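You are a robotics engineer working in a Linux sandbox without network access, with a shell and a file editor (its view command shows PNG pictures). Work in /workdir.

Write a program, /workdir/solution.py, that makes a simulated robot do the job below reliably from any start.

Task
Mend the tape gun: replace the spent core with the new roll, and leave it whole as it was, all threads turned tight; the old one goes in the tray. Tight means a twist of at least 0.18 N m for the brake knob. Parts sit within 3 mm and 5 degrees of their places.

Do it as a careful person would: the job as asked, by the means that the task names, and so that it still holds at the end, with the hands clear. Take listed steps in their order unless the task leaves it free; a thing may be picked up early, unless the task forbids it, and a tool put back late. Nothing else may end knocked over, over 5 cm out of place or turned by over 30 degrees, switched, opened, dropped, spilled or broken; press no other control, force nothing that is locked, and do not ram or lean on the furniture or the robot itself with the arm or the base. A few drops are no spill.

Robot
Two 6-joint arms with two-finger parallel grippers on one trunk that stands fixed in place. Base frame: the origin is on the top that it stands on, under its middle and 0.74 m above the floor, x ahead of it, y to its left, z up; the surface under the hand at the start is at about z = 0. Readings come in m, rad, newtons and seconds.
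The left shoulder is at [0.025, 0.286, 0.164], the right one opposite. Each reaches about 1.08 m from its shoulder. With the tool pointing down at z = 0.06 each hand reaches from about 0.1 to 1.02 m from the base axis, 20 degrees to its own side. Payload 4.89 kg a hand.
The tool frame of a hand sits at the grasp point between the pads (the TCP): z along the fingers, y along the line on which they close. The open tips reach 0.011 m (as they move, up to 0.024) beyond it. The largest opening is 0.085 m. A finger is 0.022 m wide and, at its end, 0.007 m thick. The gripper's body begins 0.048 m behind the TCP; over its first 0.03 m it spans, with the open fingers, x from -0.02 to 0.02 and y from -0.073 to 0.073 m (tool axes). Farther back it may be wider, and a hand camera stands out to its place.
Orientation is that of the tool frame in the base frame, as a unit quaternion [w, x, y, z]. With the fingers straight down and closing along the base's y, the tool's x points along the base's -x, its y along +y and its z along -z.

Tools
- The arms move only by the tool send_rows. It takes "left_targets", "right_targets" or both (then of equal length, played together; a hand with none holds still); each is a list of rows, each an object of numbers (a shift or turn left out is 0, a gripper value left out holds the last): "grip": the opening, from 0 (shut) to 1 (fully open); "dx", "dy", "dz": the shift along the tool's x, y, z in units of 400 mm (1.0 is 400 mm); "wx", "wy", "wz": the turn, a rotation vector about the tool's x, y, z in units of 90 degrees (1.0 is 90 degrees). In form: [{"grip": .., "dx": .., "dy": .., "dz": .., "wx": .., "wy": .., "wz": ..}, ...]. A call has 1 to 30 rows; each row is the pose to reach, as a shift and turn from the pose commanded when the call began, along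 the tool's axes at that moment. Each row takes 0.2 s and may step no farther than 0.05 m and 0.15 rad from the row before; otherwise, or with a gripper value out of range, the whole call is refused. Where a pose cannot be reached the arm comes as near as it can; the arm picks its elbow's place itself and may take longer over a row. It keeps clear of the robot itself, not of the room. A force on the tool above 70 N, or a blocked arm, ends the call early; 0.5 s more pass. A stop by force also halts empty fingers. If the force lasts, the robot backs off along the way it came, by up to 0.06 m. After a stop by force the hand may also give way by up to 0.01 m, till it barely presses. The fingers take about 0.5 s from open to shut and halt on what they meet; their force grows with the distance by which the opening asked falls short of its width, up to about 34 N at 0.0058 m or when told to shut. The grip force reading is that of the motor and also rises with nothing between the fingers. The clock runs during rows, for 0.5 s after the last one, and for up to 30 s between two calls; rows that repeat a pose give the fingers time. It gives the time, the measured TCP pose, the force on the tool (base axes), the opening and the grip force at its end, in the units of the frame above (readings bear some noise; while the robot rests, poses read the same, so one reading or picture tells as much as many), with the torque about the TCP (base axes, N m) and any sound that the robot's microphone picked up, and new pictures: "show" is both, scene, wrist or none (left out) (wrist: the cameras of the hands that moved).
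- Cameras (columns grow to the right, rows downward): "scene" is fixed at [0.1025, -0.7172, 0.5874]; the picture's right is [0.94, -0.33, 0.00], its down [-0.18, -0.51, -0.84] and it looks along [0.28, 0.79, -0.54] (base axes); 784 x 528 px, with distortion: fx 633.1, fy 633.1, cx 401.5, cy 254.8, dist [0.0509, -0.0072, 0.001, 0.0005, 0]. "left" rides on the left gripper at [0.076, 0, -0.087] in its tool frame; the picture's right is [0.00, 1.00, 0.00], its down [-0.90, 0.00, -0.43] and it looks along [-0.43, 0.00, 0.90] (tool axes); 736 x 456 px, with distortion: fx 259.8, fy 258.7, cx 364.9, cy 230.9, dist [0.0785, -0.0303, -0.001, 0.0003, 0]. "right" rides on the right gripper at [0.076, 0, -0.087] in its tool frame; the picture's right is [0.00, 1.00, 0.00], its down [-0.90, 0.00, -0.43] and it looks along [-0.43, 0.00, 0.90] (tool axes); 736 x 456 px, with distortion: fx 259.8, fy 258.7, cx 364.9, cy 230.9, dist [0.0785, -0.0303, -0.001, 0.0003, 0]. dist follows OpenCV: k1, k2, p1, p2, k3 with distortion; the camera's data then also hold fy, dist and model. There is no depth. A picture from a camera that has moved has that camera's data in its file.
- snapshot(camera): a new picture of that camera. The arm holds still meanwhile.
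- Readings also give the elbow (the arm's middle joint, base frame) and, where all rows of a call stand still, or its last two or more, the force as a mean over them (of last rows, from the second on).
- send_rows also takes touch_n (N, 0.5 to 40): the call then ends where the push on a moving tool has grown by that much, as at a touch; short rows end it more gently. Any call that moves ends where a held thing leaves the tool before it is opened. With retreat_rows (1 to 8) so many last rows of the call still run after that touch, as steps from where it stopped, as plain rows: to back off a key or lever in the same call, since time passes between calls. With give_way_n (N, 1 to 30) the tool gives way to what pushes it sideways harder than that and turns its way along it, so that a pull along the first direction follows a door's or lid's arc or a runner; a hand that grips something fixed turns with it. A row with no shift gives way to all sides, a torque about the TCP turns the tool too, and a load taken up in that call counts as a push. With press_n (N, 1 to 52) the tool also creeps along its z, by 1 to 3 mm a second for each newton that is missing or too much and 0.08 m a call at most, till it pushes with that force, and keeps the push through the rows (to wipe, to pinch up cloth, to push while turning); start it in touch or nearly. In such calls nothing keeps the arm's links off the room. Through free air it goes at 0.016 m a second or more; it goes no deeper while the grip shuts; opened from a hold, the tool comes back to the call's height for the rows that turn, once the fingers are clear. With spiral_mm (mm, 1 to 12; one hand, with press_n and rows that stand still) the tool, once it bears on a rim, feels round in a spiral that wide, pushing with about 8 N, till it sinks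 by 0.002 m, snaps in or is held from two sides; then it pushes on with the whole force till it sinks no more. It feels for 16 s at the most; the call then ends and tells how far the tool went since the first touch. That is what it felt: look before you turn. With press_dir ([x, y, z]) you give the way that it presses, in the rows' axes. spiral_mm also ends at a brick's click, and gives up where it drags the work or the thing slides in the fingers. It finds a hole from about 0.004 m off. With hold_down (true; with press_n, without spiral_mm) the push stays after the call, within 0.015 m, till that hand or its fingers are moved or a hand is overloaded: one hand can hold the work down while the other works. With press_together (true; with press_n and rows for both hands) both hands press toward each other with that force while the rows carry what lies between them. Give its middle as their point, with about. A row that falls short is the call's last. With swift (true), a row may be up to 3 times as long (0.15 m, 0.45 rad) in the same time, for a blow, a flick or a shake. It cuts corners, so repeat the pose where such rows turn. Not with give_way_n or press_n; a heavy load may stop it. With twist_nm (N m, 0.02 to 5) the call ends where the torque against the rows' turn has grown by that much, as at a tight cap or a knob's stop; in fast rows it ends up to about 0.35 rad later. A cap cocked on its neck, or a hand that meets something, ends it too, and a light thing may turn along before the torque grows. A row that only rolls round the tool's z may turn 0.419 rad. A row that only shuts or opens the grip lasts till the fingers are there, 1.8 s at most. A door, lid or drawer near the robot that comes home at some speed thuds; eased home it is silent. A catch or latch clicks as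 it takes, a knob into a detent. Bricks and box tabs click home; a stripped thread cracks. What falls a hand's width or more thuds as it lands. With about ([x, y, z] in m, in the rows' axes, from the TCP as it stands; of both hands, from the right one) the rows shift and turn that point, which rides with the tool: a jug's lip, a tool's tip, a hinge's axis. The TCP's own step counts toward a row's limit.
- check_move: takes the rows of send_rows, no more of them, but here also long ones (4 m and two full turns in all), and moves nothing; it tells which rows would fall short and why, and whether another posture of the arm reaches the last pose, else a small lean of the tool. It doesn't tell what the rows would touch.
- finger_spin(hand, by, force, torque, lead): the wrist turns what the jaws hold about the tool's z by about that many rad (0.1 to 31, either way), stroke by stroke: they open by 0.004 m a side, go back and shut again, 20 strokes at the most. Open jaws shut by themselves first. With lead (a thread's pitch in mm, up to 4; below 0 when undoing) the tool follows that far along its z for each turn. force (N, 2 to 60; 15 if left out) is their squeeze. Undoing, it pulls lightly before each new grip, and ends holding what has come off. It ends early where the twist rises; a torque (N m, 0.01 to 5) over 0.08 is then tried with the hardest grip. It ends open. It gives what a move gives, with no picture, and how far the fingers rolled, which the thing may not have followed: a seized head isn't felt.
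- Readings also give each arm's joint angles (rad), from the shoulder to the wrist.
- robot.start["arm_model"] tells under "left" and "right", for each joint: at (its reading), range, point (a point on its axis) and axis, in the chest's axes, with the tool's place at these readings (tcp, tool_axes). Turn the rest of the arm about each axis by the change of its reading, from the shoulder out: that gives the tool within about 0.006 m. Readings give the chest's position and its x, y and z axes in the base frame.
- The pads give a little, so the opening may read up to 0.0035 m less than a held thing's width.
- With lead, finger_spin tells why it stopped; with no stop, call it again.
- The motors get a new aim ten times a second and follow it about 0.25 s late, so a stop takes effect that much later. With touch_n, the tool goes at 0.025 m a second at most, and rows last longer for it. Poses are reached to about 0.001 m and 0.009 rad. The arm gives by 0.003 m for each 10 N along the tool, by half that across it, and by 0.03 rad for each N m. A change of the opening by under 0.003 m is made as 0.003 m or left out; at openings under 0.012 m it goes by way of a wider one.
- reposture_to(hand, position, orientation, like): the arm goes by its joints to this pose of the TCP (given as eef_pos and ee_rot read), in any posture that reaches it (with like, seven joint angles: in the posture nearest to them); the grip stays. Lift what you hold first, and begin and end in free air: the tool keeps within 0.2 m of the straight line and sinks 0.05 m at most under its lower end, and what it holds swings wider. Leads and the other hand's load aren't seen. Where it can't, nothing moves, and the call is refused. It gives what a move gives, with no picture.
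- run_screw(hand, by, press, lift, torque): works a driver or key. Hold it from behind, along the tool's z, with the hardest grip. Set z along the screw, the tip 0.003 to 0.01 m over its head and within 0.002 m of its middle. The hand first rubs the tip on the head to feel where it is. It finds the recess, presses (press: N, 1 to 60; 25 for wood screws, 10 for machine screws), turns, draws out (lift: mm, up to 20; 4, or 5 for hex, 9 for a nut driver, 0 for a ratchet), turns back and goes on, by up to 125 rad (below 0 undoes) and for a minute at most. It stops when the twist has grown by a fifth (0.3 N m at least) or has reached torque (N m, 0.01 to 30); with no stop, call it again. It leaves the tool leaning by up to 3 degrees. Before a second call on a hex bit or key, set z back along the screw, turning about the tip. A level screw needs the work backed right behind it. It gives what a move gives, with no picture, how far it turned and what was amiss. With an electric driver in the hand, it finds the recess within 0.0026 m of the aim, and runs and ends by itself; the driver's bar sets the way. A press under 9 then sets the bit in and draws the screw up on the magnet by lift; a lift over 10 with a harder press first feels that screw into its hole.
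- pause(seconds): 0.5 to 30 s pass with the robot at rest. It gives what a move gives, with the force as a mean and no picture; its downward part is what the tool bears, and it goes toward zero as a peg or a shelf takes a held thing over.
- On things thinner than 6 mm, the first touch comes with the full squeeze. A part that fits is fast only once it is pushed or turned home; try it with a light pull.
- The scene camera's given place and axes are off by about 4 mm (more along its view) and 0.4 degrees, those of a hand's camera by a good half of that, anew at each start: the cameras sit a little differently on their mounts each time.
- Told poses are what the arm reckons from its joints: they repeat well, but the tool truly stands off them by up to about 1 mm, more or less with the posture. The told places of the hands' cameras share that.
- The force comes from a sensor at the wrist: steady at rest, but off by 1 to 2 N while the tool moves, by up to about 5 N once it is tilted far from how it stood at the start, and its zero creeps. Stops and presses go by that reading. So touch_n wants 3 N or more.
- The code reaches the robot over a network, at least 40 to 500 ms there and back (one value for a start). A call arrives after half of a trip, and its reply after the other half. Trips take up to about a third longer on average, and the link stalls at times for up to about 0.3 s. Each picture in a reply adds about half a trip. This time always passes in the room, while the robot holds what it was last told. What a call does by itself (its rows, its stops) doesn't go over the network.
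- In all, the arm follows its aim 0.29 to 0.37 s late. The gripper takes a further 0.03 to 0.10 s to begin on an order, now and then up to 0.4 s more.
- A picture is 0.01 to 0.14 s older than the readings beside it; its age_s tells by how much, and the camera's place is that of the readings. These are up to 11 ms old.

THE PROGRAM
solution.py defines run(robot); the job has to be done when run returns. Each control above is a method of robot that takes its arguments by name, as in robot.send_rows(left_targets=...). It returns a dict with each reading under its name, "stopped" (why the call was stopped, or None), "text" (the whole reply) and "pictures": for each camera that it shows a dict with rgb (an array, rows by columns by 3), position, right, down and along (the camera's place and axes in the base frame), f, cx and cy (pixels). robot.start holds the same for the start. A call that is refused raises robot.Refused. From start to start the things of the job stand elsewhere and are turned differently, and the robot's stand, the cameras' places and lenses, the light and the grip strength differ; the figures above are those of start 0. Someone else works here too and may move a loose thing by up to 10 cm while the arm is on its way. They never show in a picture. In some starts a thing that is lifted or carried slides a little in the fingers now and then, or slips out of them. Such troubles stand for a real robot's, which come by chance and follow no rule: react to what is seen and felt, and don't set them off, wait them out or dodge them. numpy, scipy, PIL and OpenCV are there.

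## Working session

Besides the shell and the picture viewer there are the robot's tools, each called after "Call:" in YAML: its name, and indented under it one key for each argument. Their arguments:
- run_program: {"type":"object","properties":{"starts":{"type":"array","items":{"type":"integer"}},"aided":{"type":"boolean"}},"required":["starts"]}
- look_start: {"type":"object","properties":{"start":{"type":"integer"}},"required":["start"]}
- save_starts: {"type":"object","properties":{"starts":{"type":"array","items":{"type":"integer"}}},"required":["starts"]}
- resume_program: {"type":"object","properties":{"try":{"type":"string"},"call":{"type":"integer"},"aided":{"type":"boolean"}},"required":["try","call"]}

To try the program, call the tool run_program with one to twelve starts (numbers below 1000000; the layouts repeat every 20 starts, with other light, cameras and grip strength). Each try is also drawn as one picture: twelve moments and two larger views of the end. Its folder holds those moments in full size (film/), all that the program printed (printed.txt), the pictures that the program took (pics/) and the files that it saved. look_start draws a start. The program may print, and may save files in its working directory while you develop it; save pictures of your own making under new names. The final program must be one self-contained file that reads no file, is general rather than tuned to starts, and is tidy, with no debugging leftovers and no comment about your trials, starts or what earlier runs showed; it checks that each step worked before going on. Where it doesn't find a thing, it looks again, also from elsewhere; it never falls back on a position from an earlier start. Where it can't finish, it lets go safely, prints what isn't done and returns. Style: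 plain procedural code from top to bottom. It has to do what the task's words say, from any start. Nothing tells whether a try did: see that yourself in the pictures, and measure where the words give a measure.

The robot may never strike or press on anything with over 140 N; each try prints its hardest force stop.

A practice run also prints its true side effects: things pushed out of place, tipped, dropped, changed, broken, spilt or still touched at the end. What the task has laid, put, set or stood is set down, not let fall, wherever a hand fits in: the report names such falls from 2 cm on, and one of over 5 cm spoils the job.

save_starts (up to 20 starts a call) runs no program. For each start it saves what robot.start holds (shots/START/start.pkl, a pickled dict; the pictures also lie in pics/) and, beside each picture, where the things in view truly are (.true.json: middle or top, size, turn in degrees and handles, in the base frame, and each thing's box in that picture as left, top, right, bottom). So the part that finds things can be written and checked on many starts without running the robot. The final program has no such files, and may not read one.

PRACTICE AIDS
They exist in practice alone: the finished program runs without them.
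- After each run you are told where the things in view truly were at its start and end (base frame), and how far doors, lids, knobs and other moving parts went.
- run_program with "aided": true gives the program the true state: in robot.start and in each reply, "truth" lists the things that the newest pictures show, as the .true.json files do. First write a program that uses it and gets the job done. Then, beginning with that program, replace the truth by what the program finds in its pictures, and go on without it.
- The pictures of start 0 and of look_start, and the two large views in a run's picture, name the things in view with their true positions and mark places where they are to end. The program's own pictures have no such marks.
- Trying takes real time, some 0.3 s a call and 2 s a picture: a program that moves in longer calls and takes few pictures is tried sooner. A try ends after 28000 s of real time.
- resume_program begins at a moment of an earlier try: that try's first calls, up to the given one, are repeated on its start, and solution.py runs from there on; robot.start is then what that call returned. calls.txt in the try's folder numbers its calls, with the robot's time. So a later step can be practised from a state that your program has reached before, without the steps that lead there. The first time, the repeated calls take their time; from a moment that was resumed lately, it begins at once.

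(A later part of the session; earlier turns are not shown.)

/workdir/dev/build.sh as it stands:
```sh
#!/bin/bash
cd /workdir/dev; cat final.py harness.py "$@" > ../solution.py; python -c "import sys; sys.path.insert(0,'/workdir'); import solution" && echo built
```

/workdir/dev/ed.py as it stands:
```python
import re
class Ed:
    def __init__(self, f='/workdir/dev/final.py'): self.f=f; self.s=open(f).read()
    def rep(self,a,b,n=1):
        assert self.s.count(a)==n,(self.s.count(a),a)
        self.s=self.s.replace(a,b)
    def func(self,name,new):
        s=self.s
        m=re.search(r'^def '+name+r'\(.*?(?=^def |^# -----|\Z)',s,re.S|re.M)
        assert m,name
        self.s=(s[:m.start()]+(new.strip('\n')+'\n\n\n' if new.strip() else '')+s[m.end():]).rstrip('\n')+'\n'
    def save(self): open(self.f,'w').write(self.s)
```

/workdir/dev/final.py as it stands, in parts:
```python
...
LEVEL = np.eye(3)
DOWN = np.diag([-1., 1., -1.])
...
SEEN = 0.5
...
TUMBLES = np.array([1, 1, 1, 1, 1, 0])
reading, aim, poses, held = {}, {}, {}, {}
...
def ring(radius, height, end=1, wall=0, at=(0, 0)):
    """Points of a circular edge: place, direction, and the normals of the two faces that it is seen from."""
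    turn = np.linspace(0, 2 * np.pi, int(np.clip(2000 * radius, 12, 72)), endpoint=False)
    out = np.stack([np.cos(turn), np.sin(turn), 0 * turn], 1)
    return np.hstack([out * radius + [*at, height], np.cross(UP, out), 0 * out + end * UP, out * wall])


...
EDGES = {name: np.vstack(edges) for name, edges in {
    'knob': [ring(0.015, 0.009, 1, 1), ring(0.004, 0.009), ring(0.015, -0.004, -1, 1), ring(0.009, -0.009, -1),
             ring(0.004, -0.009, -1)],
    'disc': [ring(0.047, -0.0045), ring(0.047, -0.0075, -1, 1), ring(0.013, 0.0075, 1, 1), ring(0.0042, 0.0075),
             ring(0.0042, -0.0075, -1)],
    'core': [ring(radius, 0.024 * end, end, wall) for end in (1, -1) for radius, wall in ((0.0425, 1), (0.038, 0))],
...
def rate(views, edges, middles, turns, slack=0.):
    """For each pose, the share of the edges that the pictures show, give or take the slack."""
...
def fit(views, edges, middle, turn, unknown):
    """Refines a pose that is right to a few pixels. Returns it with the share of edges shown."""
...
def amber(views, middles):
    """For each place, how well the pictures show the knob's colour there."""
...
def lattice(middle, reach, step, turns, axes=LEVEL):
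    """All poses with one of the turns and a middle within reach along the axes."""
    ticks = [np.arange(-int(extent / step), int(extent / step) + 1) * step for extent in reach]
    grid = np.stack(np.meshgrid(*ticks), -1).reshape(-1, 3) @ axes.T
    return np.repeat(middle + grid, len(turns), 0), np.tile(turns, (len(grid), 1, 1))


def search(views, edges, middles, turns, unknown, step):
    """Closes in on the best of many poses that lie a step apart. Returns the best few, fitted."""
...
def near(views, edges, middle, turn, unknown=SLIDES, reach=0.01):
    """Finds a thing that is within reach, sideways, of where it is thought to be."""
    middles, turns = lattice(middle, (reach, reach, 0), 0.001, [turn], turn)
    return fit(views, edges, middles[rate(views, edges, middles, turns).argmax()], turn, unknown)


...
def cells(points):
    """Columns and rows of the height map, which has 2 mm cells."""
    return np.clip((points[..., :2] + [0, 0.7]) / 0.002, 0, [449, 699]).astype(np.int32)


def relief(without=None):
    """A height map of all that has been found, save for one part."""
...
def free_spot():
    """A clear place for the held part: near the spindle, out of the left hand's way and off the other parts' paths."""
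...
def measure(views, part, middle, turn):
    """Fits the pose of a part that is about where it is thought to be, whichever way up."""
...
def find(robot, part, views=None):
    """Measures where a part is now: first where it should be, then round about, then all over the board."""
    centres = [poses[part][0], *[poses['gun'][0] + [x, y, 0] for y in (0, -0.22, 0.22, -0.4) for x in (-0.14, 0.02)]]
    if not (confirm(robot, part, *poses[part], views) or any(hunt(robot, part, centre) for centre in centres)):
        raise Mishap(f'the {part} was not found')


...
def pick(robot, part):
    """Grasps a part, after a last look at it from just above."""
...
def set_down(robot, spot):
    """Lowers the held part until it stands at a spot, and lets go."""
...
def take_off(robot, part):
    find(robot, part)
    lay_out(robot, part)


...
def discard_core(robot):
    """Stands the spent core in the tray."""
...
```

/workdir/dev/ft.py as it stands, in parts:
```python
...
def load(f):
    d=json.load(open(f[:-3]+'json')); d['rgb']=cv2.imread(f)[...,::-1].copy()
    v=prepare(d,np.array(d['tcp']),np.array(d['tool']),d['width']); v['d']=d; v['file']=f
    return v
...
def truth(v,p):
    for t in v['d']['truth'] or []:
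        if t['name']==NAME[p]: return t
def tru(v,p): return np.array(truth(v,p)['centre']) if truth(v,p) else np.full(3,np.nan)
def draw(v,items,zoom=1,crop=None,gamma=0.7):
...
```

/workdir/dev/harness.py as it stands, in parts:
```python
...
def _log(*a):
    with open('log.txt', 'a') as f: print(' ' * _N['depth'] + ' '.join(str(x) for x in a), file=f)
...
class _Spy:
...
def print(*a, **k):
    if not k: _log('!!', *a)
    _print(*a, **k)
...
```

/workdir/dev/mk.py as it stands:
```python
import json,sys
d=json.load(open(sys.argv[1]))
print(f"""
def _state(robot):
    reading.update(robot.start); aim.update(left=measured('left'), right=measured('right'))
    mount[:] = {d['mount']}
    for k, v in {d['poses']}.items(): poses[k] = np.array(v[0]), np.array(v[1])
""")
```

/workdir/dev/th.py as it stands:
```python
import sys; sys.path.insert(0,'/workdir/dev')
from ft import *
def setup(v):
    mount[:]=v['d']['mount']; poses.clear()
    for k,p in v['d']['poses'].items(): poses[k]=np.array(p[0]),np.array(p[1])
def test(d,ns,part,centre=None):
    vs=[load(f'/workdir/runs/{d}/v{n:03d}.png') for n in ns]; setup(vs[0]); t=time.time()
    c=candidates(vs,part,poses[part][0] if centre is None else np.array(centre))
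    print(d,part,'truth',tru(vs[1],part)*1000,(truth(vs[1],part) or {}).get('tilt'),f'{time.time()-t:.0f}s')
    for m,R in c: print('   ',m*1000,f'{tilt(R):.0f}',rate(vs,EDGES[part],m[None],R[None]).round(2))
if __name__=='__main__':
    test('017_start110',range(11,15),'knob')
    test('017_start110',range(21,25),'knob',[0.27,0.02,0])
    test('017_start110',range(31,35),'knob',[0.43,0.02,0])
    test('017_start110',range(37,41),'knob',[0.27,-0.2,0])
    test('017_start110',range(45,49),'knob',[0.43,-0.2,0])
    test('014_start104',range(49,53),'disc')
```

```bash
cd /workdir/dev; cat > /tmp/t.py <<'E'
import sys; sys.path.insert(0,'/workdir/dev')
from th import *
np.set_printoptions(precision=2)
L=lambda d,ns:[load(f'/workdir/runs/{d}/v{n:03d}.png') for n in ns]
for ns,p in (((11,12,13,14),[.448,-.08,.023]),((21,22,23,24),[.367,.0385,.033]),((37,38,39,40),[.3643,-.2836,.0473]),((51,52),[.448,-.08,.023]),((49,50),[.4563,-.3039,.0463]),((41,42),[.3589,-.3053,.0555])):
    vs=L('017_start110',ns); setup(vs[0]); m=lattice(np.array(p),(.03,.03,.02),.004,[LEVEL])[0]; print(ns,amber(vs,np.array([p])),amber(vs,m).max().round(2))
for d in sorted(glob.glob('/workdir/runs/014_*')):
    d=d.split('/')[-1]; out=[]
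    for ns in ((1,2),(3,4,5,6),(7,8),(9,10),(11,12)):
        vs=L(d,ns); setup(vs[0]); p=tru(vs[-1],'knob'); out.append(amber(vs,p[None])[0]*max(1,2.5/len(ns)))
    vs=L(d,(1,2)); m=lattice(tru(vs[0],'roll'),(.07,.07,.03),.004,[LEVEL])[0]
    vs2=L(d,(3,4,5,6)); m2=lattice(tru(vs2[0],'core')-[0,0,0.01],(.06,.06,.012),.004,[LEVEL])[0]
    print(d,np.array(out),'roll',(amber(vs,m).max()*1.25).round(2),'core',amber(vs2,m2).max().round(2))
E
python /tmp/t.py
```

```text
(11, 12, 13, 14) [0.96] 0.96
(21, 22, 23, 24) [0.73] 0.81
(37, 38, 39, 40) [0.64] 0.67
(51, 52) [0.8] 0.8
(49, 50) [0.01] 0.15
(41, 42) [0.03] 0.12
014_start102 [0.8  0.74 0.66 0.53 0.89] roll 0.16 core 0.43
014_start103 [0.8  0.7  0.69 0.45 0.96] roll 0.36 core 0.42
014_start104 [0.56 0.76 0.68 0.62 0.92] roll 0.16 core 0.41
014_start105 [0.79 0.62 0.71 0.62 0.79] roll 0.23 core 0.43
014_start106 [0.8  0.69 0.71 0.54 0.99] roll 0.31 core 0.42
014_start107 [0.62 0.67 0.69 0.61 0.94] roll 0.2 core 0.41
014_start108 [0.75 0.7  0.71 0.71 0.93] roll 0.15 core 0.44
014_start109 [0.81 0.88 0.75 0.56 0.93] roll 0.14 core 0.4
014_start110 [0.67 0.8  0.73 0.64 0.86] roll 0.18 core 0.43
014_start111 [0.57 0.62 0.69 0.55 0.92] roll 0.12 core 0.42
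```

```bash
cd /workdir/dev; python - <<'E'
from ed import Ed
e=Ed()
e.rep("return total / np.maximum(count, 2.5)","return total / np.maximum(count, 0.6 * len(views))")
e.rep('''    if part == 'knob':
        colour = amber(views, middles)
''','''    ground = relief(part)
    if part == 'knob':
        column, row = cells(middles).T
        colour = amber(views, middles) * (middles[:, 2] > ground[row, column] - 0.008)
''')
e.rep("cv2.dilate(relief(part), np.ones((int","cv2.dilate(ground, np.ones((int")
e.rep('''    if shown < SEEN:
        return False
    if -0.0015''','''    if shown < SEEN or (part == 'knob' and amber(views, middle[None])[0] < 0.25):
        return False
    if -0.0015''')
e.save()
E
python th.py; cd ..; python dev/mk.py runs/014_start110/v011.json > dev/x3.py; cat >> dev/x3.py <<'E'
def _fake(part):
    m, t = poses[part]
    poses[part] = m, t @ DOWN
def _x(robot):
    _state(robot)
    find(robot, 'knob')
    for i in range(2):
        _fake('knob'); pick(robot, 'knob'); set_down(robot, free_spot()); 
        m, t = poses['knob']; poses['knob'] = m, t @ DOWN
        find(robot, 'knob')
        _log('## truth', _TR['brake knob'])
    poses['knob'] = poses['knob'][0] + [0.03, -0.04, 0.09], LEVEL
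    take_off(robot, 'knob')
    _log('## truth', _TR['brake knob'])
    take_off(robot, 'disc')
    take_off(robot, 'core')
    _fake('core'); pick(robot, 'core'); held['turn'] = held['turn'] @ DOWN; set_down(robot, free_spot())
    poses['core'] = poses['core'][0] + [0.03, -0.04, 0.09], LEVEL
    discard_core(robot)
def run(robot):
    try: _x(_Spy(robot))
    except Exception: _log(traceback.format_exc())
E
dev/build.sh x3.py
```

```text
017_start110 knob truth [448. -80.  23.] 90 1s
    [448.5 -80.1  22.7] 92 [0.6]
017_start110 knob truth [448. -80.  23.] 90 1s
    [355.3  23.   58. ] 62 [0.5]
    [359.   30.6  51.2] 64 [0.5]
017_start110 knob truth [448. -80.  23.] 90 0s
    [448.3 -80.8  22.9] 93 [0.6]
017_start110 knob truth [448. -80.  23.] 90 1s
    [ 360.2 -284.8   53.7] 56 [0.7]
    [ 369.7 -281.5   51. ] 128 [0.5]
017_start110 knob truth [448. -80.  23.] 90 1s
    [448.5 -79.6  23.3] 92 [0.6]
014_start104 disc truth [ 313. -145.   17.] 0 14s
    [ 313.5 -145.5   16.7] 3 [0.5]
    [ 312.8 -146.4    4.8] 176 [0.4]
built
```

Call:
resume_program:
  try: "014_start110"
  call: 98
  aided: true

```text
start 110: the program ran to its end; ended at 441 s after 188 calls; force stops 0; side effects: none; picture: runs/018_start110/film.png
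truly, at the start (base frame, m): new roll middle [0.407, -0.3, 0.033], turned 121.0 degrees; keeper disc middle [0.407, 0.02, 0.071], turned 80.0 degrees; brake knob middle [0.407, 0.02, 0.087], turned 80.0 degrees; spent core middle [0.407, 0.02, 0.04], turned 80.0 degrees; reload scrap top [0.352, 0.29, 0.013], turned -90.0 degrees; leaflet middle [0.603, 0.0, 0.142], turned -90.0 degrees; tray middle [0.352, 0.29, 0.024], turned -90.0 degrees; green tape gun middle [0.335, 0.071, 0.05], turned 80.0 degrees; tape gun kit board middle [0.432, 0.0, 0.005], turned -90.0 degrees
truly, at the end (base frame, m): new roll middle [0.407, -0.3, 0.033], turned 121.0 degrees; keeper disc middle [0.423, -0.109, 0.017], turned 81.0 degrees; brake knob middle [0.328, -0.137, 0.018], turned -171.0 degrees; spent core middle [0.353, 0.289, 0.037], turned 152.0 degrees; reload scrap top [0.352, 0.29, 0.013], turned -90.0 degrees; tray middle [0.352, 0.29, 0.024], turned -90.0 degrees; green tape gun middle [0.335, 0.071, 0.05], turned 81.0 degrees; tape gun kit board middle [0.432, 0.0, 0.005], turned -90.0 degrees; leaflet middle [0.603, 0.0, 0.142], turned -90.0 degrees
```

```bash
cd /workdir; grep -v -E "snap|w6[78]\.|w85\." runs/018_start110/log.txt | cut -c1-170
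```

```text
> confirm(knob)
 = near() knob [448.7 -80.6 17.3] h163.1 t0.2 q0.89 
 = near() knob [448.6 -80.6 22.3] h-16.9 t179.8 q0.63 
 = measure(knob) [448.8 -80.8 16.7] h163.1 t2.4 q0.88 TRUE [449 -80 18] y-160 t0 
> pick(knob)
 = roomiest(knob) [451.1 -94.5 32.3] [-79.9 59.1 10.5] 0.2 
 . #6 186s r [457.4 -124.0 135.2] [-80.2 59.3 10.3] F[-1.7 0.8 -0.3] T[0.00 -0.09 -0.18] w46.6  
 . #7 188s r [456.7 -124.0 49.7] [-80.0 59.2 10.5] F[-1.7 0.3 -0.5] T[0.09 -0.11 -0.18] w46.6  
 = near() knob [448.4 -77.3 18.0] h-180.0 t180.0 q0.53 
 . #9 189s r [456.7 -124.0 49.8] [-80.0 59.2 10.5] F[-1.4 0.2 -0.6] T[0.11 -0.10 -0.14] w46.6  
 . #10 191s r [451.7 -94.1 32.6] [-80.0 59.2 10.5] F[-1.6 -0.2 -0.1] T[0.08 -0.12 -0.18] w46.6 {'touch_n': 5} 
 . #11 193s r [451.7 -94.1 32.5] [-80.2 59.3 10.3] F[-1.4 -0.5 -0.3] T[0.12 -0.11 -0.15] w29.2  
= free_spot() [327.2 -135.3 9.0] 
> set_down()
 = roomiest(knob) [324.7 -121.2 37.9] [-79.9 -29.5 -5.3] 0 
 . #13 195s r [451.3 -94.0 55.5] [-80.0 59.2 10.5] F[-1.7 0.7 -1.3] T[0.12 -0.10 -0.21] w29.2  
 . #14 198s r [325.1 -121.1 89.8] [-80.0 -29.5 -5.2] F[1.9 0.2 0.7] T[0.01 0.26 -0.12] w29.2  
 . #15 201s r [325.4 -121.2 38.3] [-80.0 -29.3 -5.2] F[1.0 -0.2 1.9] T[0.09 0.07 0.00] w29.2 {'touch_n': 4} stopped in row 2 (right hand): TOUCH; the commanded pose now l
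 . #16 202s r [325.4 -121.2 38.2] [-80.0 -29.3 -5.2] F[0.4 -0.2 1.4] T[0.12 0.10 -0.01] w41.1  
 . #17 204s r [325.0 -121.5 73.6] [-80.0 -29.3 -5.2] F[1.4 0.0 0.0] T[-0.01 0.19 -0.09] w41.1  
> confirm(knob)
 . #18 205s r [325.2 -121.2 135.2] [-79.9 -29.2 -5.3] F[0.8 -0.1 0.0] T[-0.01 0.11 -0.05] w41.1  
 = near() knob [325.6 -135.6 19.2] h10.0 t89.8 q0.49 
 = near() knob [324.8 -130.6 18.7] h-170.0 t90.2 q0.46 
 = measure(knob) [325.1 -136.8 22.7] h11.4 t88.3 q0.59 TRUE [325 -136 23] y-170 t90 
## truth {'name': 'brake knob', 'centre': [0.325, -0.136, 0.023], 'size': [0.03, 0.029, 0.018], 'yaw': -170.0, 'tilt': 90, 'foot_top_z': [0.009, 0.038]}
> pick(knob)
 = roomiest(knob) [326.1 -151.6 36.1] [103.8 32.7 -1.1] 0.06 
 . #24 213s r [325.2 -170.1 135.0] [103.9 32.6 -0.9] F[-1.6 0.1 -0.9] T[0.08 -0.19 -0.11] w47.4  
 . #25 214s r [325.3 -170.5 65.6] [103.9 32.5 -0.9] F[-0.9 -0.2 -0.4] T[0.07 -0.12 -0.04] w47.4  
 = near() knob [325.1 -136.9 25.6] h-168.6 t91.7 q0.67 
 . #27 216s r [325.2 -170.5 65.6] [103.9 32.5 -0.9] F[-1.5 -0.2 -0.3] T[0.06 -0.19 -0.10] w47.4  
 . #28 218s r [325.4 -151.8 36.7] [103.9 32.5 -0.8] F[-1.1 -0.8 0.2] T[0.12 -0.10 -0.03] w47.4 {'touch_n': 5} stopped in row 2 (right hand): TOUCH; the commanded pose now
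 . #29 219s r [325.7 -152.1 38.5] [104.0 32.7 -0.8] F[-1.8 -2.1 4.8] T[0.22 -0.11 -0.04] w28.9  
= free_spot() [327.2 -135.3 9.0] 
> set_down()
 = roomiest(knob) [321.3 -122.0 32.6] [113.9 -54.9 -24.3] 0 
 . #31 221s r [325.4 -152.1 59.0] [103.9 32.5 -0.8] F[-1.2 -0.2 -1.4] T[0.15 -0.12 -0.10] w28.9  
 . #32 224s r [321.0 -121.6 84.7] [113.8 -54.7 -24.6] F[1.1 -0.4 0.5] T[0.08 0.13 -0.06] w28.9  
 . #33 227s r [321.6 -122.1 34.6] [113.8 -54.6 -24.5] F[0.9 0.2 1.8] T[0.16 0.19 -0.06] w28.9 {'touch_n': 4} stopped in row 2 (right hand): TOUCH; the commanded pose now 
 . #34 229s r [321.6 -122.1 34.6] [113.8 -54.6 -24.5] F[1.2 0.2 1.9] T[0.18 0.22 -0.10] w40.7  
 . #35 230s r [321.6 -122.4 70.0] [113.9 -54.5 -24.6] F[1.3 0.1 0.2] T[-0.03 0.14 -0.13] w40.7  
> confirm(knob)
 . #36 231s r [321.5 -122.0 135.3] [113.9 -54.5 -24.6] F[1.0 0.0 0.3] T[0.01 0.12 -0.09] w40.7  
 = near() knob [327.9 -137.1 20.0] h25.7 t179.7 q0.75 
 = near() knob [328.0 -137.0 15.0] h-154.3 t0.3 q0.84 
 = measure(knob) [328.2 -136.8 14.1] h-154.3 t1.4 q0.84 TRUE [328 -137 18] y-171 t180 
## truth {'name': 'brake knob', 'centre': [0.328, -0.137, 0.018], 'size': [0.03, 0.029, 0.018], 'yaw': -171.0, 'tilt': 180, 'foot_top_z': [0.009, 0.027]}
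> take_off(knob)
 > confirm(knob)
  = near() knob [351.4 -168.3 104.1] h-0.0 t0.0 q0.04 
  = near() knob [351.4 -168.4 109.1] h-180.0 t180.0 q0.03 
  = measure(knob) [351.4 -168.9 103.8] h-0.0 t0.7 q0.02 TRUE [328 -137 18] y-171 t180 
 > hunt(knob)
  = search() knob [327.6 -137.5 15.8] h-1.6 t5.8 q0.84 TRUE [328 -137 18] y-171 t180 
  = candidates(knob) [327.6 -137.5 15.8] h-1.6 t5.8 
  > confirm(knob)
   = near() knob [328.0 -137.5 15.8] h-1.6 t5.8 q0.85 
   = near() knob [327.4 -137.6 20.9] h178.4 t174.2 q0.71 
   = measure(knob) [328.2 -136.9 14.5] h-1.6 t1.2 q0.84 TRUE [328 -137 18] y-171 t180 
 > lay_out(knob)
## truth {'name': 'brake knob', 'centre': [0.328, -0.137, 0.018], 'size': [0.03, 0.029, 0.018], 'yaw': -171.0, 'tilt': 180, 'foot_top_z': [0.009, 0.027]}
> take_off(disc)
 > confirm(disc)
  = near() disc [408.2 21.3 70.8] h-0.0 t0.0 q0.80 
  = measure(disc) [408.3 21.0 71.3] h0.0 t1.0 q0.80 TRUE [408 21 71] y81 t0 
  = search() gun with knob [408.2 21.0 -0.0] h80.7 t0.0 q0.63 TRUE [335 71 50] y81 t0 
  = search() gun with disc [408.1 21.1 0.0] h80.9 t0.0 q0.74 TRUE [335 71 50] y81 t0 
  = search() gun with core [408.0 21.9 0.0] h81.1 t0.0 q0.27 TRUE [335 71 50] y81 t0 
  = search() gun bare [408.7 22.7 0.0] h81.3 t0.0 q0.35 TRUE [335 71 50] y81 t0 
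  = stands_at(gun) True [408.1 21.1 0.0] h80.9 t0.0 
 > lay_out(disc)
  > pick(disc)
   = roomiest(disc) [408.2 21.3 92.3] [80.9 0.0 0.0] 0.0 
   . #65 266s r [408.4 21.2 134.4] [81.0 -0.3 -0.2] F[-0.7 -0.7 -0.5] T[0.09 -0.10 0.02] w47.4  
   . #66 267s r [408.6 21.1 127.3] [81.0 -0.3 -0.2] F[0.1 -0.2 0.4] T[0.04 -0.01 0.03] w47.4  
   = near() disc [407.9 21.6 70.8] h0.0 t0.0 q0.75 
   . #68 268s r [408.5 21.1 127.3] [81.0 -0.3 -0.2] F[0.0 0.0 0.4] T[0.00 -0.01 0.04] w47.4  
   . #69 270s r [407.8 21.8 91.7] [81.0 -0.3 -0.2] F[-0.3 0.6 0.2] T[-0.09 -0.04 0.03] w47.4 {'touch_n': 5} 
   . #70 271s r [407.8 21.8 91.7] [81.0 -0.3 -0.2] F[0.0 0.8 0.2] T[-0.12 -0.02 0.04] w25.9  
  = free_spot() [423.1 -108.9 9.0] 
  > set_down()
   = roomiest(disc) [423.1 -108.9 37.4] [80.9 0.0 -0.0] 0 
   . #72 273s r [407.7 21.6 131.4] [81.0 -0.3 -0.2] F[0.4 0.4 -1.0] T[-0.07 0.05 0.00] w25.9  
   . #73 275s r [422.7 -108.7 132.0] [81.0 -0.3 -0.2] F[0.0 0.2 -0.4] T[-0.03 0.02 0.01] w25.9  
   . #74 276s r [422.8 -108.7 89.5] [81.0 -0.3 -0.2] F[-0.1 0.0 -0.5] T[0.00 0.00 0.05] w25.9  
   . #75 279s r [422.7 -108.8 37.2] [81.0 -0.3 -0.2] F[0.1 0.4 0.9] T[-0.02 0.04 0.01] w25.9 {'touch_n': 4} stopped in row 2 (right hand): TOUCH; the commanded pose now l
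   . #76 280s r [422.7 -108.8 37.1] [81.0 -0.3 -0.2] F[0.1 0.0 0.1] T[0.00 0.02 0.03] w38.1  
   . #77 281s r [422.6 -108.9 72.1] [81.0 -0.3 -0.2] F[0.7 0.0 -0.7] T[-0.02 0.10 0.00] w38.1  
  > confirm(disc)
   . #78 283s r [422.8 -108.9 135.3] [81.0 -0.3 -0.2] F[0.2 0.1 -0.8] T[-0.02 0.04 0.02] w38.1  
   = near() disc [423.0 -109.2 16.3] h0.1 t0.3 q0.73 
   = measure(disc) [423.4 -109.2 16.5] h0.1 t1.5 q0.76 TRUE [423 -109 17] y81 t0 
> take_off(core)
 > confirm(core)
  = near() core [408.0 21.3 39.5] h0.0 t0.0 q0.86 
  = measure(core) [408.0 21.3 39.5] h-0.0 t0.3 q0.87 TRUE [408 21 40] y81 t0 
  = search() gun with knob [409.1 21.3 0.0] h80.7 t0.0 q0.38 TRUE [335 71 50] y81 t0 
  = search() gun with disc [409.2 21.8 0.0] h80.8 t0.0 q0.38 TRUE [335 71 50] y81 t0 
  = search() gun with core [408.0 21.3 0.0] h80.9 t0.0 q0.75 TRUE [335 71 50] y81 t0 
  = search() gun bare [408.5 21.9 0.0] h80.9 t0.0 q0.54 TRUE [335 71 50] y81 t0 
  = stands_at(gun) True [408.0 21.3 0.0] h80.9 t0.0 
 > lay_out(core)
  > pick(core)
   = roomiest(core) [447.8 14.9 73.5] [80.9 0.0 -0.0] 0.0 
   . #88 293s r [448.4 13.9 135.1] [80.8 0.0 0.3] F[-0.5 0.5 -0.4] T[-0.10 -0.07 0.02] w21.5  
   . #89 294s r [449.1 14.4 108.9] [80.8 0.0 0.3] F[0.7 0.0 0.0] T[0.00 0.10 0.03] w21.5  
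   = near() core [407.8 21.4 39.5] h0.0 t0.0 q0.86 
   . #91 295s r [449.1 14.4 109.0] [80.8 0.0 0.3] F[0.9 -0.2 0.0] T[0.02 0.14 0.02] w21.5  
   . #92 296s r [447.4 15.3 108.0] [80.8 0.0 0.2] F[0.2 -0.1 -0.2] T[0.01 0.04 0.04] w21.5  
   . #93 298s r [447.3 15.3 73.3] [80.8 0.0 0.3] F[-0.1 0.2 0.0] T[-0.01 0.01 0.03] w21.5 {'touch_n': 5} 
   . #94 300s r [447.3 15.3 73.2] [80.8 0.0 0.2] F[-0.2 0.1 0.4] T[0.00 -0.02 0.03] w5.6  
  = free_spot() [238.0 -188.7 9.0] 
  > set_down()
   = roomiest(core) [277.8 -195.1 66.8] [80.9 0.0 -0.0] 0 
   . #96 302s r [447.1 15.1 161.2] [80.8 0.0 0.3] F[0.1 0.2 -1.0] T[-0.03 0.00 0.00] w5.6  
   . #97 304s r [276.5 -194.6 160.7] [80.8 -0.2 0.0] F[0.0 0.4 -0.5] T[-0.04 0.00 0.02] w5.6  
   . #98 306s r [276.8 -194.3 118.4] [80.8 -0.2 0.0] F[0.2 0.0 -0.2] T[0.00 0.04 0.03] w5.2  
   . #99 309s r [277.0 -195.0 66.5] [80.8 -0.2 0.0] F[0.2 -0.2 0.7] T[0.04 0.03 0.04] w5.6 {'touch_n': 4} stopped in row 2 (right hand): TOUCH; the commanded pose now lie
   . #100 310s r [277.0 -195.0 66.4] [80.8 -0.2 0.0] F[0.2 -0.2 0.2] T[0.04 0.03 0.04] w18.1  
   . #101 311s r [276.9 -195.0 101.6] [80.8 -0.1 -0.1] F[0.0 0.0 -0.5] T[0.00 0.02 0.02] w18.1  
  > confirm(core)
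   . #102 312s r [276.5 -195.1 135.0] [80.8 -0.1 -0.1] F[0.3 0.3 -0.5] T[-0.03 0.05 0.00] w18.1  
   = near() core [237.9 -188.6 32.7] h-0.0 t0.2 q0.87 
   = measure(core) [238.1 -188.4 32.4] h-0.0 t0.9 q0.87 TRUE [238 -189 33] y81 t0 
> pick(core)
 = roomiest(core) [279.1 -185.8 64.4] [80.9 -59.2 9.5] 0.06 
 . #108 320s r [283.7 -155.4 135.2] [80.5 -59.1 9.7] F[1.5 1.0 1.0] T[0.03 0.10 -0.15] w20.7  
 . #109 321s r [283.3 -155.7 82.3] [80.5 -59.1 9.7] F[2.2 1.1 2.0] T[0.15 0.15 -0.22] w20.7  
 = near() core [237.7 -188.6 33.0] h180.0 t180.0 q0.88 
 . #111 323s r [283.3 -155.7 82.3] [80.5 -59.1 9.7] F[2.2 1.2 1.6] T[0.10 0.16 -0.23] w20.7  
 . #112 324s r [284.9 -155.7 81.3] [81.2 -58.8 9.3] F[1.7 0.9 1.8] T[0.13 0.12 -0.17] w20.7  
 . #113 326s r [279.8 -185.9 64.2] [81.2 -58.8 9.3] F[2.6 1.5 2.0] T[0.14 0.18 -0.28] w20.7 {'touch_n': 5} 
 . #114 327s r [280.0 -185.8 64.3] [81.2 -58.8 9.3] F[2.4 2.4 3.3] T[0.12 0.16 -0.23] w6.3  
= free_spot() [238.0 -238.7 9.0] 
> set_down()
 = roomiest(core) [283.5 -261.9 60.8] [100.9 29.5 5.7] 0 
 . #116 329s r [280.0 -185.9 90.9] [81.2 -58.8 9.3] F[2.2 1.5 1.0] T[0.02 0.17 -0.26] w6.3  
 . #117 332s r [284.5 -261.9 112.4] [101.2 29.7 5.9] F[-1.1 0.5 -2.2] T[0.09 -0.11 -0.06] w6.3  
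 . #118 335s r [284.4 -261.5 58.6] [101.2 29.5 5.8] F[-1.1 0.3 -1.5] T[0.07 -0.12 -0.06] w6.3 {'touch_n': 4} stopped in row 2 (right hand): TOUCH; the commanded pose now 
 . #119 337s r [284.4 -261.5 58.7] [101.2 29.6 5.9] F[-1.2 0.3 -1.2] T[0.07 -0.12 -0.06] w18.1  
 . #120 338s r [284.0 -261.3 93.9] [101.2 29.6 5.9] F[-1.4 0.2 -1.1] T[0.07 -0.14 -0.09] w18.1  
> discard_core()
 . #121 339s r [284.5 -261.9 195.0] [101.2 29.4 5.7] F[-1.3 0.4 -1.0] T[0.05 -0.15 -0.09] w18.1  
 = search() tray [352.1 289.3 -0.0] h89.7 t0.0 q0.73 TRUE [352 290 24] y-90 t0 
 = stands_at(tray) True [352.1 289.3 -0.0] h89.7 t0.0 
 > confirm(core)
  = near() core [278.0 -281.7 139.3] h0.0 t0.0 q0.08 
  = measure(core) [277.8 -281.5 139.4] h0.0 t0.6 q0.08 TRUE [249 -242 51] y-127 t90 
 > hunt(core)
  = search() core [249.5 -242.8 48.3] h54.5 t91.1 q0.71 TRUE [249 -242 51] y-127 t90 9.7cpu
  = candidates(core) [249.5 -242.8 48.3] h54.5 t91.1 9.9cpu
  > confirm(core)
   = near() core [250.0 -242.0 50.3] h54.5 t91.1 q0.78 
   = measure(core) [249.9 -242.1 50.4] h-126.7 t89.5 q0.76 TRUE [249 -242 51] y-127 t90 
 > lay_out(core)
  > pick(core)
   = roomiest(core) [299.4 -228.8 58.7] [142.2 16.5 24.6] 0.06 
   . #152 389s r [313.7 -239.1 135.4] [142.1 16.6 24.4] F[-0.5 1.4 -0.1] T[-0.18 -0.05 0.06] w21.5  
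   . #153 390s r [313.3 -238.6 89.8] [142.0 16.6 24.4] F[0.5 0.8 0.1] T[-0.08 0.06 0.06] w21.5  
   = near() core [250.1 -241.9 52.5] h-126.7 t89.5 q0.69 
   . #155 392s r [313.2 -238.6 89.9] [142.0 16.6 24.4] F[0.4 1.1 -0.1] T[-0.11 0.05 0.08] w21.5  
   . #156 393s r [314.6 -238.9 88.6] [142.5 16.4 24.5] F[-0.5 0.8 0.3] T[-0.10 -0.08 0.03] w21.5  
   . #157 395s r [300.0 -229.2 58.8] [142.5 16.4 24.5] F[0.5 0.8 0.8] T[-0.11 0.02 0.08] w21.5 {'touch_n': 5} 
   . #158 396s r [300.0 -229.2 58.7] [142.5 16.4 24.5] F[0.3 0.8 0.8] T[-0.10 -0.01 0.08] w5.6  
  = free_spot() [238.0 -238.7 9.0] 
  > set_down()
   = roomiest(core) [255.0 -200.9 64.6] [142.2 -36.7 -47.4] 0 
   . #160 398s r [299.2 -229.4 95.3] [142.5 16.4 24.5] F[0.1 1.5 -0.7] T[-0.14 0.04 0.07] w5.6  
   . #161 401s r [255.3 -200.8 116.3] [142.3 -36.7 -47.3] F[0.0 -1.3 -0.9] T[0.07 -0.04 0.18] w5.6  
   . #162 404s r [255.4 -200.9 66.5] [142.4 -36.6 -47.5] F[0.5 -0.6 0.9] T[0.05 -0.09 0.17] w5.6 {'touch_n': 4} stopped in row 2 (right hand): TOUCH; the commanded pose n
   . #163 406s r [255.3 -201.0 66.4] [142.4 -36.6 -47.5] F[-0.2 -1.2 -0.3] T[0.06 -0.05 0.19] w18.1  
   . #164 407s r [255.4 -200.9 101.1] [142.4 -36.5 -47.6] F[0.0 -0.9 -0.8] T[-0.01 -0.07 0.13] w18.1  
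  > confirm(core)
   . #165 408s r [255.2 -201.3 134.9] [142.5 -36.5 -47.4] F[-0.4 -1.1 -1.4] T[-0.04 -0.15 0.18] w18.1  
   = near() core [235.6 -239.2 34.9] h1.6 t0.0 q0.86 
   = measure(core) [236.4 -238.7 32.7] h1.5 t0.7 q0.90 TRUE [236 -239 33] y151 t0 
 > pick(core)
  = roomiest(core) [276.0 -245.2 67.0] [80.9 0.0 -0.0] 0.0 
  . #171 417s r [276.6 -245.4 134.8] [80.9 0.0 0.3] F[-0.2 -0.3 -0.3] T[0.02 -0.01 0.03] w21.1  
  . #172 418s r [276.2 -245.5 101.8] [80.9 -0.1 0.2] F[0.1 -0.1 -0.2] T[0.01 0.03 0.03] w21.1  
  = near() core [236.0 -238.5 33.0] h-0.0 t0.0 q0.81 
  . #174 419s r [276.2 -245.5 101.8] [80.9 0.0 0.3] F[0.2 0.3 -0.2] T[-0.05 0.03 0.03] w21.1  
  . #175 422s r [276.1 -245.2 67.3] [80.9 0.0 0.3] F[0.1 0.2 0.0] T[0.00 0.03 0.05] w21.1 {'touch_n': 5} 
  . #176 423s r [276.1 -245.2 67.4] [80.9 0.0 0.3] F[0.2 0.3 -0.1] T[-0.02 0.02 0.04] w5.6  
 > set_down()
  = roomiest(core) [391.9 282.9 71.3] [80.9 0.0 -0.0] 0 
  . #178 425s r [275.7 -245.5 141.4] [80.9 0.0 0.2] F[0.1 -0.3 -0.6] T[0.04 0.02 0.01] w5.6  
  . #179 429s r [391.8 282.3 140.5] [80.9 0.0 0.2] F[0.2 -0.3 -1.2] T[0.04 0.02 0.04] w5.2  
  . #180 430s r [392.3 282.9 122.9] [80.9 0.0 0.2] F[-0.6 0.3 -0.5] T[-0.05 -0.09 0.04] w5.2  
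  . #181 433s r [392.6 283.0 71.1] [80.9 0.0 0.2] F[-0.4 0.0 0.5] T[0.00 -0.06 0.04] w5.2 {'touch_n': 4} stopped in row 2 (right hand): TOUCH; the commanded pose now lies
  . #182 434s r [391.8 282.6 71.2] [80.9 0.0 0.2] F[-0.5 0.2 -0.1] T[-0.01 -0.08 0.03] w16.6  
  . #183 436s r [392.1 282.8 105.9] [80.9 0.0 0.2] F[-0.5 0.1 -0.8] T[0.00 -0.07 0.02] w16.6  
 . #184 436s r [392.3 282.6 134.7] [80.9 0.0 0.2] F[0.2 0.1 -0.7] T[-0.01 0.03 0.02] w16.6  
 = search() tray [351.9 289.2 -0.0] h89.9 t0.0 q0.70 TRUE [352 290 24] y-90 t0 
 = stands_at(tray) True [351.9 289.2 -0.0] h89.9 t0.0 
 > confirm(core)
  = near() core [353.6 289.2 36.9] h0.1 t0.2 q0.79 
  = measure(core) [353.4 289.0 37.8] h0.1 t0.1 q0.81 TRUE [353 289 37] y152 t0 
```

```bash
cd /workdir/dev; grep -n "snap" ../runs/018_start110/log.txt | sed -n 1,18p | awk '{printf "%s %s; ",$1,$NF}'; cat > /tmp/t.py <<'E'
import sys; sys.path.insert(0,'/workdir/dev')
from th import *
L=lambda d,ns:[load(f'/workdir/runs/{d}/v{n:03d}.png') for n in ns]
ims=[]
for v in L('018_start110',(1,2,7,8,15,16)):
    setup(v); ims.append(draw(v,[],5,(tru(v,'knob'),40),0.8))
save(ims,3)
E
python /tmp/t.py
```

```text
3: v001; 5: v002; 13: v003; 29: v004; 31: v005; 40: v006; 56: v007; 58: v008; 67: v009; 69: v010; 75: v011; 77: v012; 79: v013; 81: v014; 86: v015; 90: v016; 99: v017; 101: v018; 
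```

View /tmp/m.png

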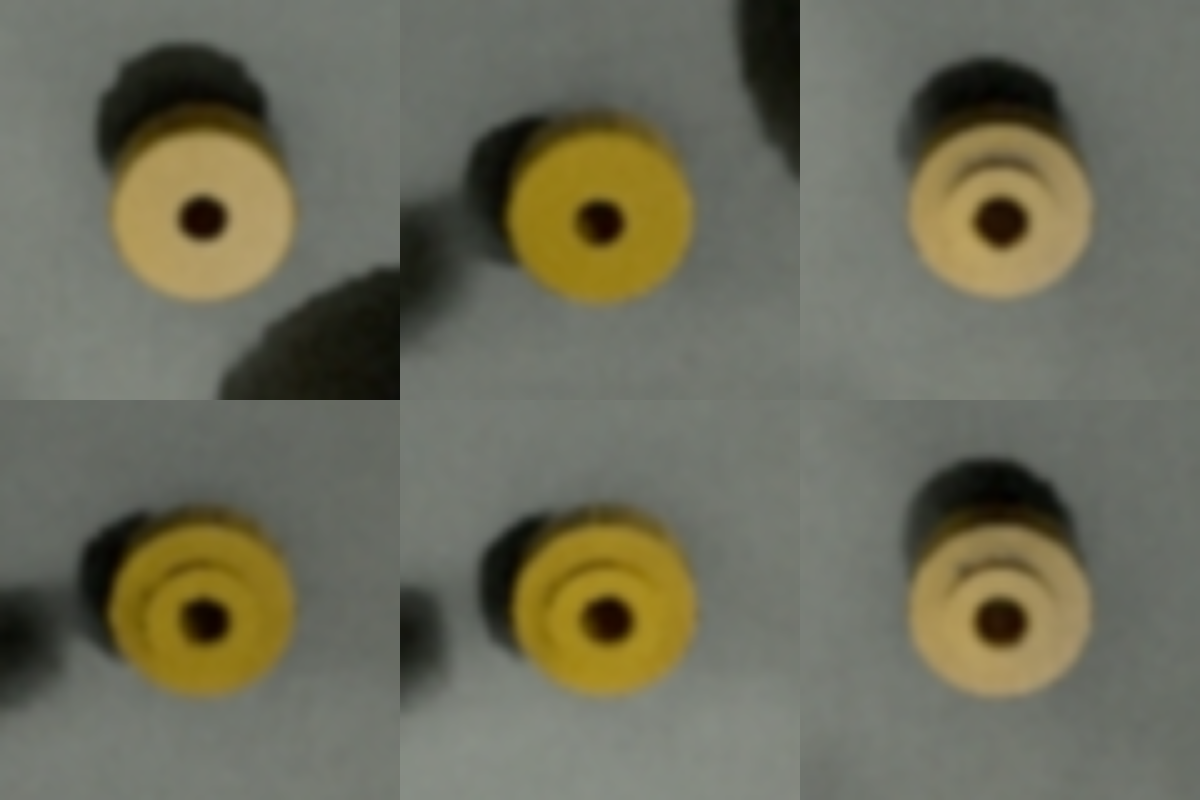

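```bash
cd /workdir/dev; cat > /tmp/t.py <<'E'
import sys,re; sys.path.insert(0,'/workdir/dev')
from th import *
np.set_printoptions(precision=2)
L=lambda d,ns:[load(f'/workdir/runs/{d}/v{n:03d}.png') for n in ns]
def go(d,ns):
    vs=L(d,ns); setup(vs[0]); p=tru(vs[1],'knob'); t=truth(vs[1],'knob')['tilt']
    m=p-[0,0,0.005*(t>90)]
    up=fit(vs,EDGES['knob'],*near(vs,EDGES['knob'],m,LEVEL,reach=0.004)[:2],TUMBLES)
    dn=fit(vs,EDGES['knob'],*near(vs,EDGES['knob'],m+[0,0,0.005],DOWN,reach=0.004)[:2],TUMBLES)
    return f"t{t} z{p[2]*1000:.0f} up {up[2]:.2f}/{up[0][2]*1000:.1f} dn {dn[2]:.2f}/{dn[0][2]*1000:.1f} collar "+str(np.array([rate(vs,ring(r,-0.009,-1),dn[0][None],dn[1][None])[0] for r in (0.008,0.0085,0.009,0.0095)]))
for ns in ((1,2),(7,8),(15,16)): print(go('018_start110',ns))
for d in sorted(glob.glob('/workdir/runs/014_*')):
    L_=open(d+'/log.txt').read().split('\n'); last=[]
    for l in L_:
        m=re.search(r'snap v(\d+)',l)
        if m: last=(last+[int(m[1])])[-2:]
        if 'measure(knob)' in l and float(re.search(r' q([\d.]+)',l)[1])>0.5: print(d[-3:],go(d.split('/')[-1],last))
E
python /tmp/t.py
```

```text
t0 z18 up 0.90/16.8 dn 0.64/21.4 collar [ 0.03  0.02 -0.01  0.03]
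t180 z18 up 0.83/13.8 dn 0.76/18.1 collar [0.34 0.41 0.44 0.36]
t180 z18 up 0.84/14.2 dn 0.75/18.0 collar [0.35 0.43 0.38 0.24]
102 t0 z87 up 0.82/87.3 dn 0.51/92.0 collar [0.06 0.06 0.06 0.14]
102 t0 z88 up 0.80/87.6 dn 0.50/92.2 collar [0.08 0.06 0.08 0.14]
102 t0 z18 up 0.89/17.1 dn 0.65/21.7 collar [0.09 0.07 0.04 0.07]
102 t0 z18 up 0.90/17.4 dn 0.66/21.8 collar [0.08 0.05 0.04 0.06]
102 t0 z94 up 0.87/93.8 dn 0.51/98.5 collar [0.07 0.02 0.03 0.15]
102 t0 z87 up 0.79/87.3 dn 0.51/92.1 collar [0.03 0.09 0.06 0.09]
103 t0 z87 up 0.76/86.7 dn 0.50/91.6 collar [0.07 0.03 0.04 0.07]
103 t0 z88 up 0.73/87.6 dn 0.48/92.4 collar [0.08 0.08 0.05 0.15]
103 t0 z18 up 0.86/16.2 dn 0.61/21.2 collar [ 0.05  0.01 -0.03 -0.01]
103 t0 z18 up 0.86/17.0 dn 0.64/21.9 collar [0.05 0.03 0.03 0.05]
103 t0 z18 up 0.89/17.5 dn 0.63/22.3 collar [ 0.03 -0.    0.01  0.04]
103 t0 z18 up 0.87/17.2 dn 0.62/22.0 collar [ 0.03  0.02 -0.    0.04]
103 t0 z94 up 0.80/93.3 dn 0.47/98.1 collar [0.07 0.06 0.03 0.09]
103 t0 z87 up 0.73/86.5 dn 0.47/91.3 collar [0.08 0.07 0.03 0.1 ]
104 t0 z87 up 0.72/87.3 dn 0.46/92.1 collar [ 0.02  0.05 -0.01  0.1 ]
104 t0 z88 up 0.74/87.5 dn 0.48/92.2 collar [0.1  0.08 0.03 0.13]
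104 t0 z18 up 0.87/17.1 dn 0.63/21.8 collar [ 0.07 -0.01  0.04  0.07]
104 t0 z18 up 0.89/17.3 dn 0.63/21.8 collar [0.01 0.01 0.03 0.07]
104 t0 z94 up 0.79/93.6 dn 0.47/98.4 collar [ 0.05  0.   -0.08 -0.  ]
104 t0 z87 up 0.74/86.9 dn 0.50/91.8 collar [0.04 0.05 0.05 0.12]
105 t0 z87 up 0.74/87.6 dn 0.51/92.0 collar [0.05 0.07 0.04 0.08]
105 t0 z88 up 0.77/88.0 dn 0.50/93.0 collar [0.05 0.07 0.02 0.05]
105 t0 z95 up 0.81/94.5 dn 0.49/99.6 collar [0.05 0.03 0.02 0.09]
105 t0 z95 up 0.79/94.8 dn 0.49/99.6 collar [0.04 0.02 0.01 0.01]
105 t0 z18 up 0.85/16.1 dn 0.62/20.8 collar [0.04 0.03 0.01 0.02]
105 t0 z18 up 0.84/16.4 dn 0.63/21.3 collar [0.03 0.01 0.02 0.01]
105 t0 z18 up 0.86/17.4 dn 0.62/22.8 collar [0.04 0.03 0.04 0.07]
105 t0 z94 up 0.83/94.4 dn 0.50/98.9 collar [ 0.01 -0.05 -0.01  0.12]
105 t0 z87 up 0.77/87.5 dn 0.51/92.2 collar [0.11 0.04 0.03 0.06]
106 t0 z87 up 0.74/87.8 dn 0.53/92.1 collar [0.08 0.06 0.07 0.13]
106 t0 z88 up 0.79/87.8 dn 0.56/92.0 collar [0.07 0.08 0.11 0.17]
106 t0 z18 up 0.90/16.9 dn 0.65/22.0 collar [0.06 0.01 0.04 0.05]
106 t0 z18 up 0.89/17.2 dn 0.66/22.5 collar [0.1  0.04 0.08 0.09]
106 t0 z94 up 0.82/93.7 dn 0.51/98.3 collar [0.08 0.02 0.09 0.16]
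106 t0 z87 up 0.77/87.3 dn 0.56/92.1 collar [0.08 0.1  0.14 0.23]
107 t0 z87 up 0.82/87.5 dn 0.53/91.9 collar [0.05 0.04 0.04 0.16]
107 t0 z88 up 0.84/87.8 dn 0.54/92.3 collar [0.09 0.06 0.04 0.21]
107 t0 z18 up 0.90/17.1 dn 0.66/21.9 collar [0.1  0.07 0.07 0.12]
107 t0 z18 up 0.91/17.1 dn 0.67/21.8 collar [0.12 0.08 0.06 0.1 ]
107 t0 z18 up 0.90/17.6 dn 0.66/22.3 collar [0.08 0.07 0.04 0.1 ]
107 t0 z94 up 0.87/94.1 dn 0.54/98.3 collar [0.03 0.03 0.03 0.17]
107 t0 z87 up 0.79/87.5 dn 0.55/91.9 collar [0.08 0.08 0.09 0.22]
108 t0 z87 up 0.81/87.8 dn 0.49/92.5 collar [ 0.07  0.   -0.05  0.08]
108 t0 z88 up 0.83/87.8 dn 0.53/92.6 collar [0.08 0.05 0.08 0.12]
108 t0 z18 up 0.90/17.0 dn 0.64/21.4 collar [0.05 0.02 0.03 0.04]
108 t0 z18 up 0.89/18.6 dn 0.63/23.1 collar [ 0.05  0.04 -0.    0.03]
108 t0 z94 up 0.85/94.5 dn 0.50/98.7 collar [ 0.02 -0.01 -0.03  0.11]
108 t0 z87 up 0.82/87.0 dn 0.52/91.7 collar [ 0.08  0.04 -0.    0.1 ]
109 t0 z87 up 0.78/86.8 dn 0.50/91.6 collar [0.09 0.03 0.03 0.17]
109 t0 z88 up 0.78/87.7 dn 0.51/92.2 collar [0.03 0.02 0.03 0.16]
109 t0 z18 up 0.88/17.5 dn 0.62/22.0 collar [0.06 0.04 0.04 0.03]
109 t0 z18 up 0.89/18.7 dn 0.61/23.7 collar [0.06 0.05 0.02 0.1 ]
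109 t0 z94 up 0.83/94.4 dn 0.50/98.8 collar [0.11 0.08 0.08 0.16]
109 t0 z87 up 0.76/87.3 dn 0.49/92.3 collar [0.04 0.08 0.09 0.14]
110 t0 z87 up 0.78/87.4 dn 0.51/92.1 collar [0.09 0.06 0.06 0.15]
110 t0 z88 up 0.78/87.6 dn 0.51/92.3 collar [0.09 0.08 0.03 0.1 ]
110 t0 z18 up 0.90/17.1 dn 0.65/21.8 collar [0.04 0.05 0.02 0.05]
110 t0 z18 up 0.90/17.2 dn 0.65/22.1 collar [0.1  0.03 0.03 0.03]
110 t0 z94 up 0.84/94.4 dn 0.49/98.8 collar [ 0.1   0.03 -0.    0.1 ]
110 t0 z87 up 0.80/87.3 dn 0.50/92.0 collar [0.05 0.03 0.03 0.14]
111 t0 z87 up 0.81/87.7 dn 0.53/92.5 collar [0.06 0.04 0.07 0.18]
111 t0 z88 up 0.79/87.6 dn 0.52/92.4 collar [0.08 0.05 0.05 0.17]
111 t0 z18 up 0.90/17.4 dn 0.64/22.1 collar [0.09 0.06 0.06 0.05]
111 t0 z18 up 0.91/17.3 dn 0.64/22.0 collar [0.1  0.05 0.03 0.06]
111 t0 z94 up 0.88/94.4 dn 0.50/98.7 collar [0.08 0.02 0.06 0.18]
111 t0 z87 up 0.79/87.7 dn 0.50/92.2 collar [0.09 0.04 0.02 0.11]
```

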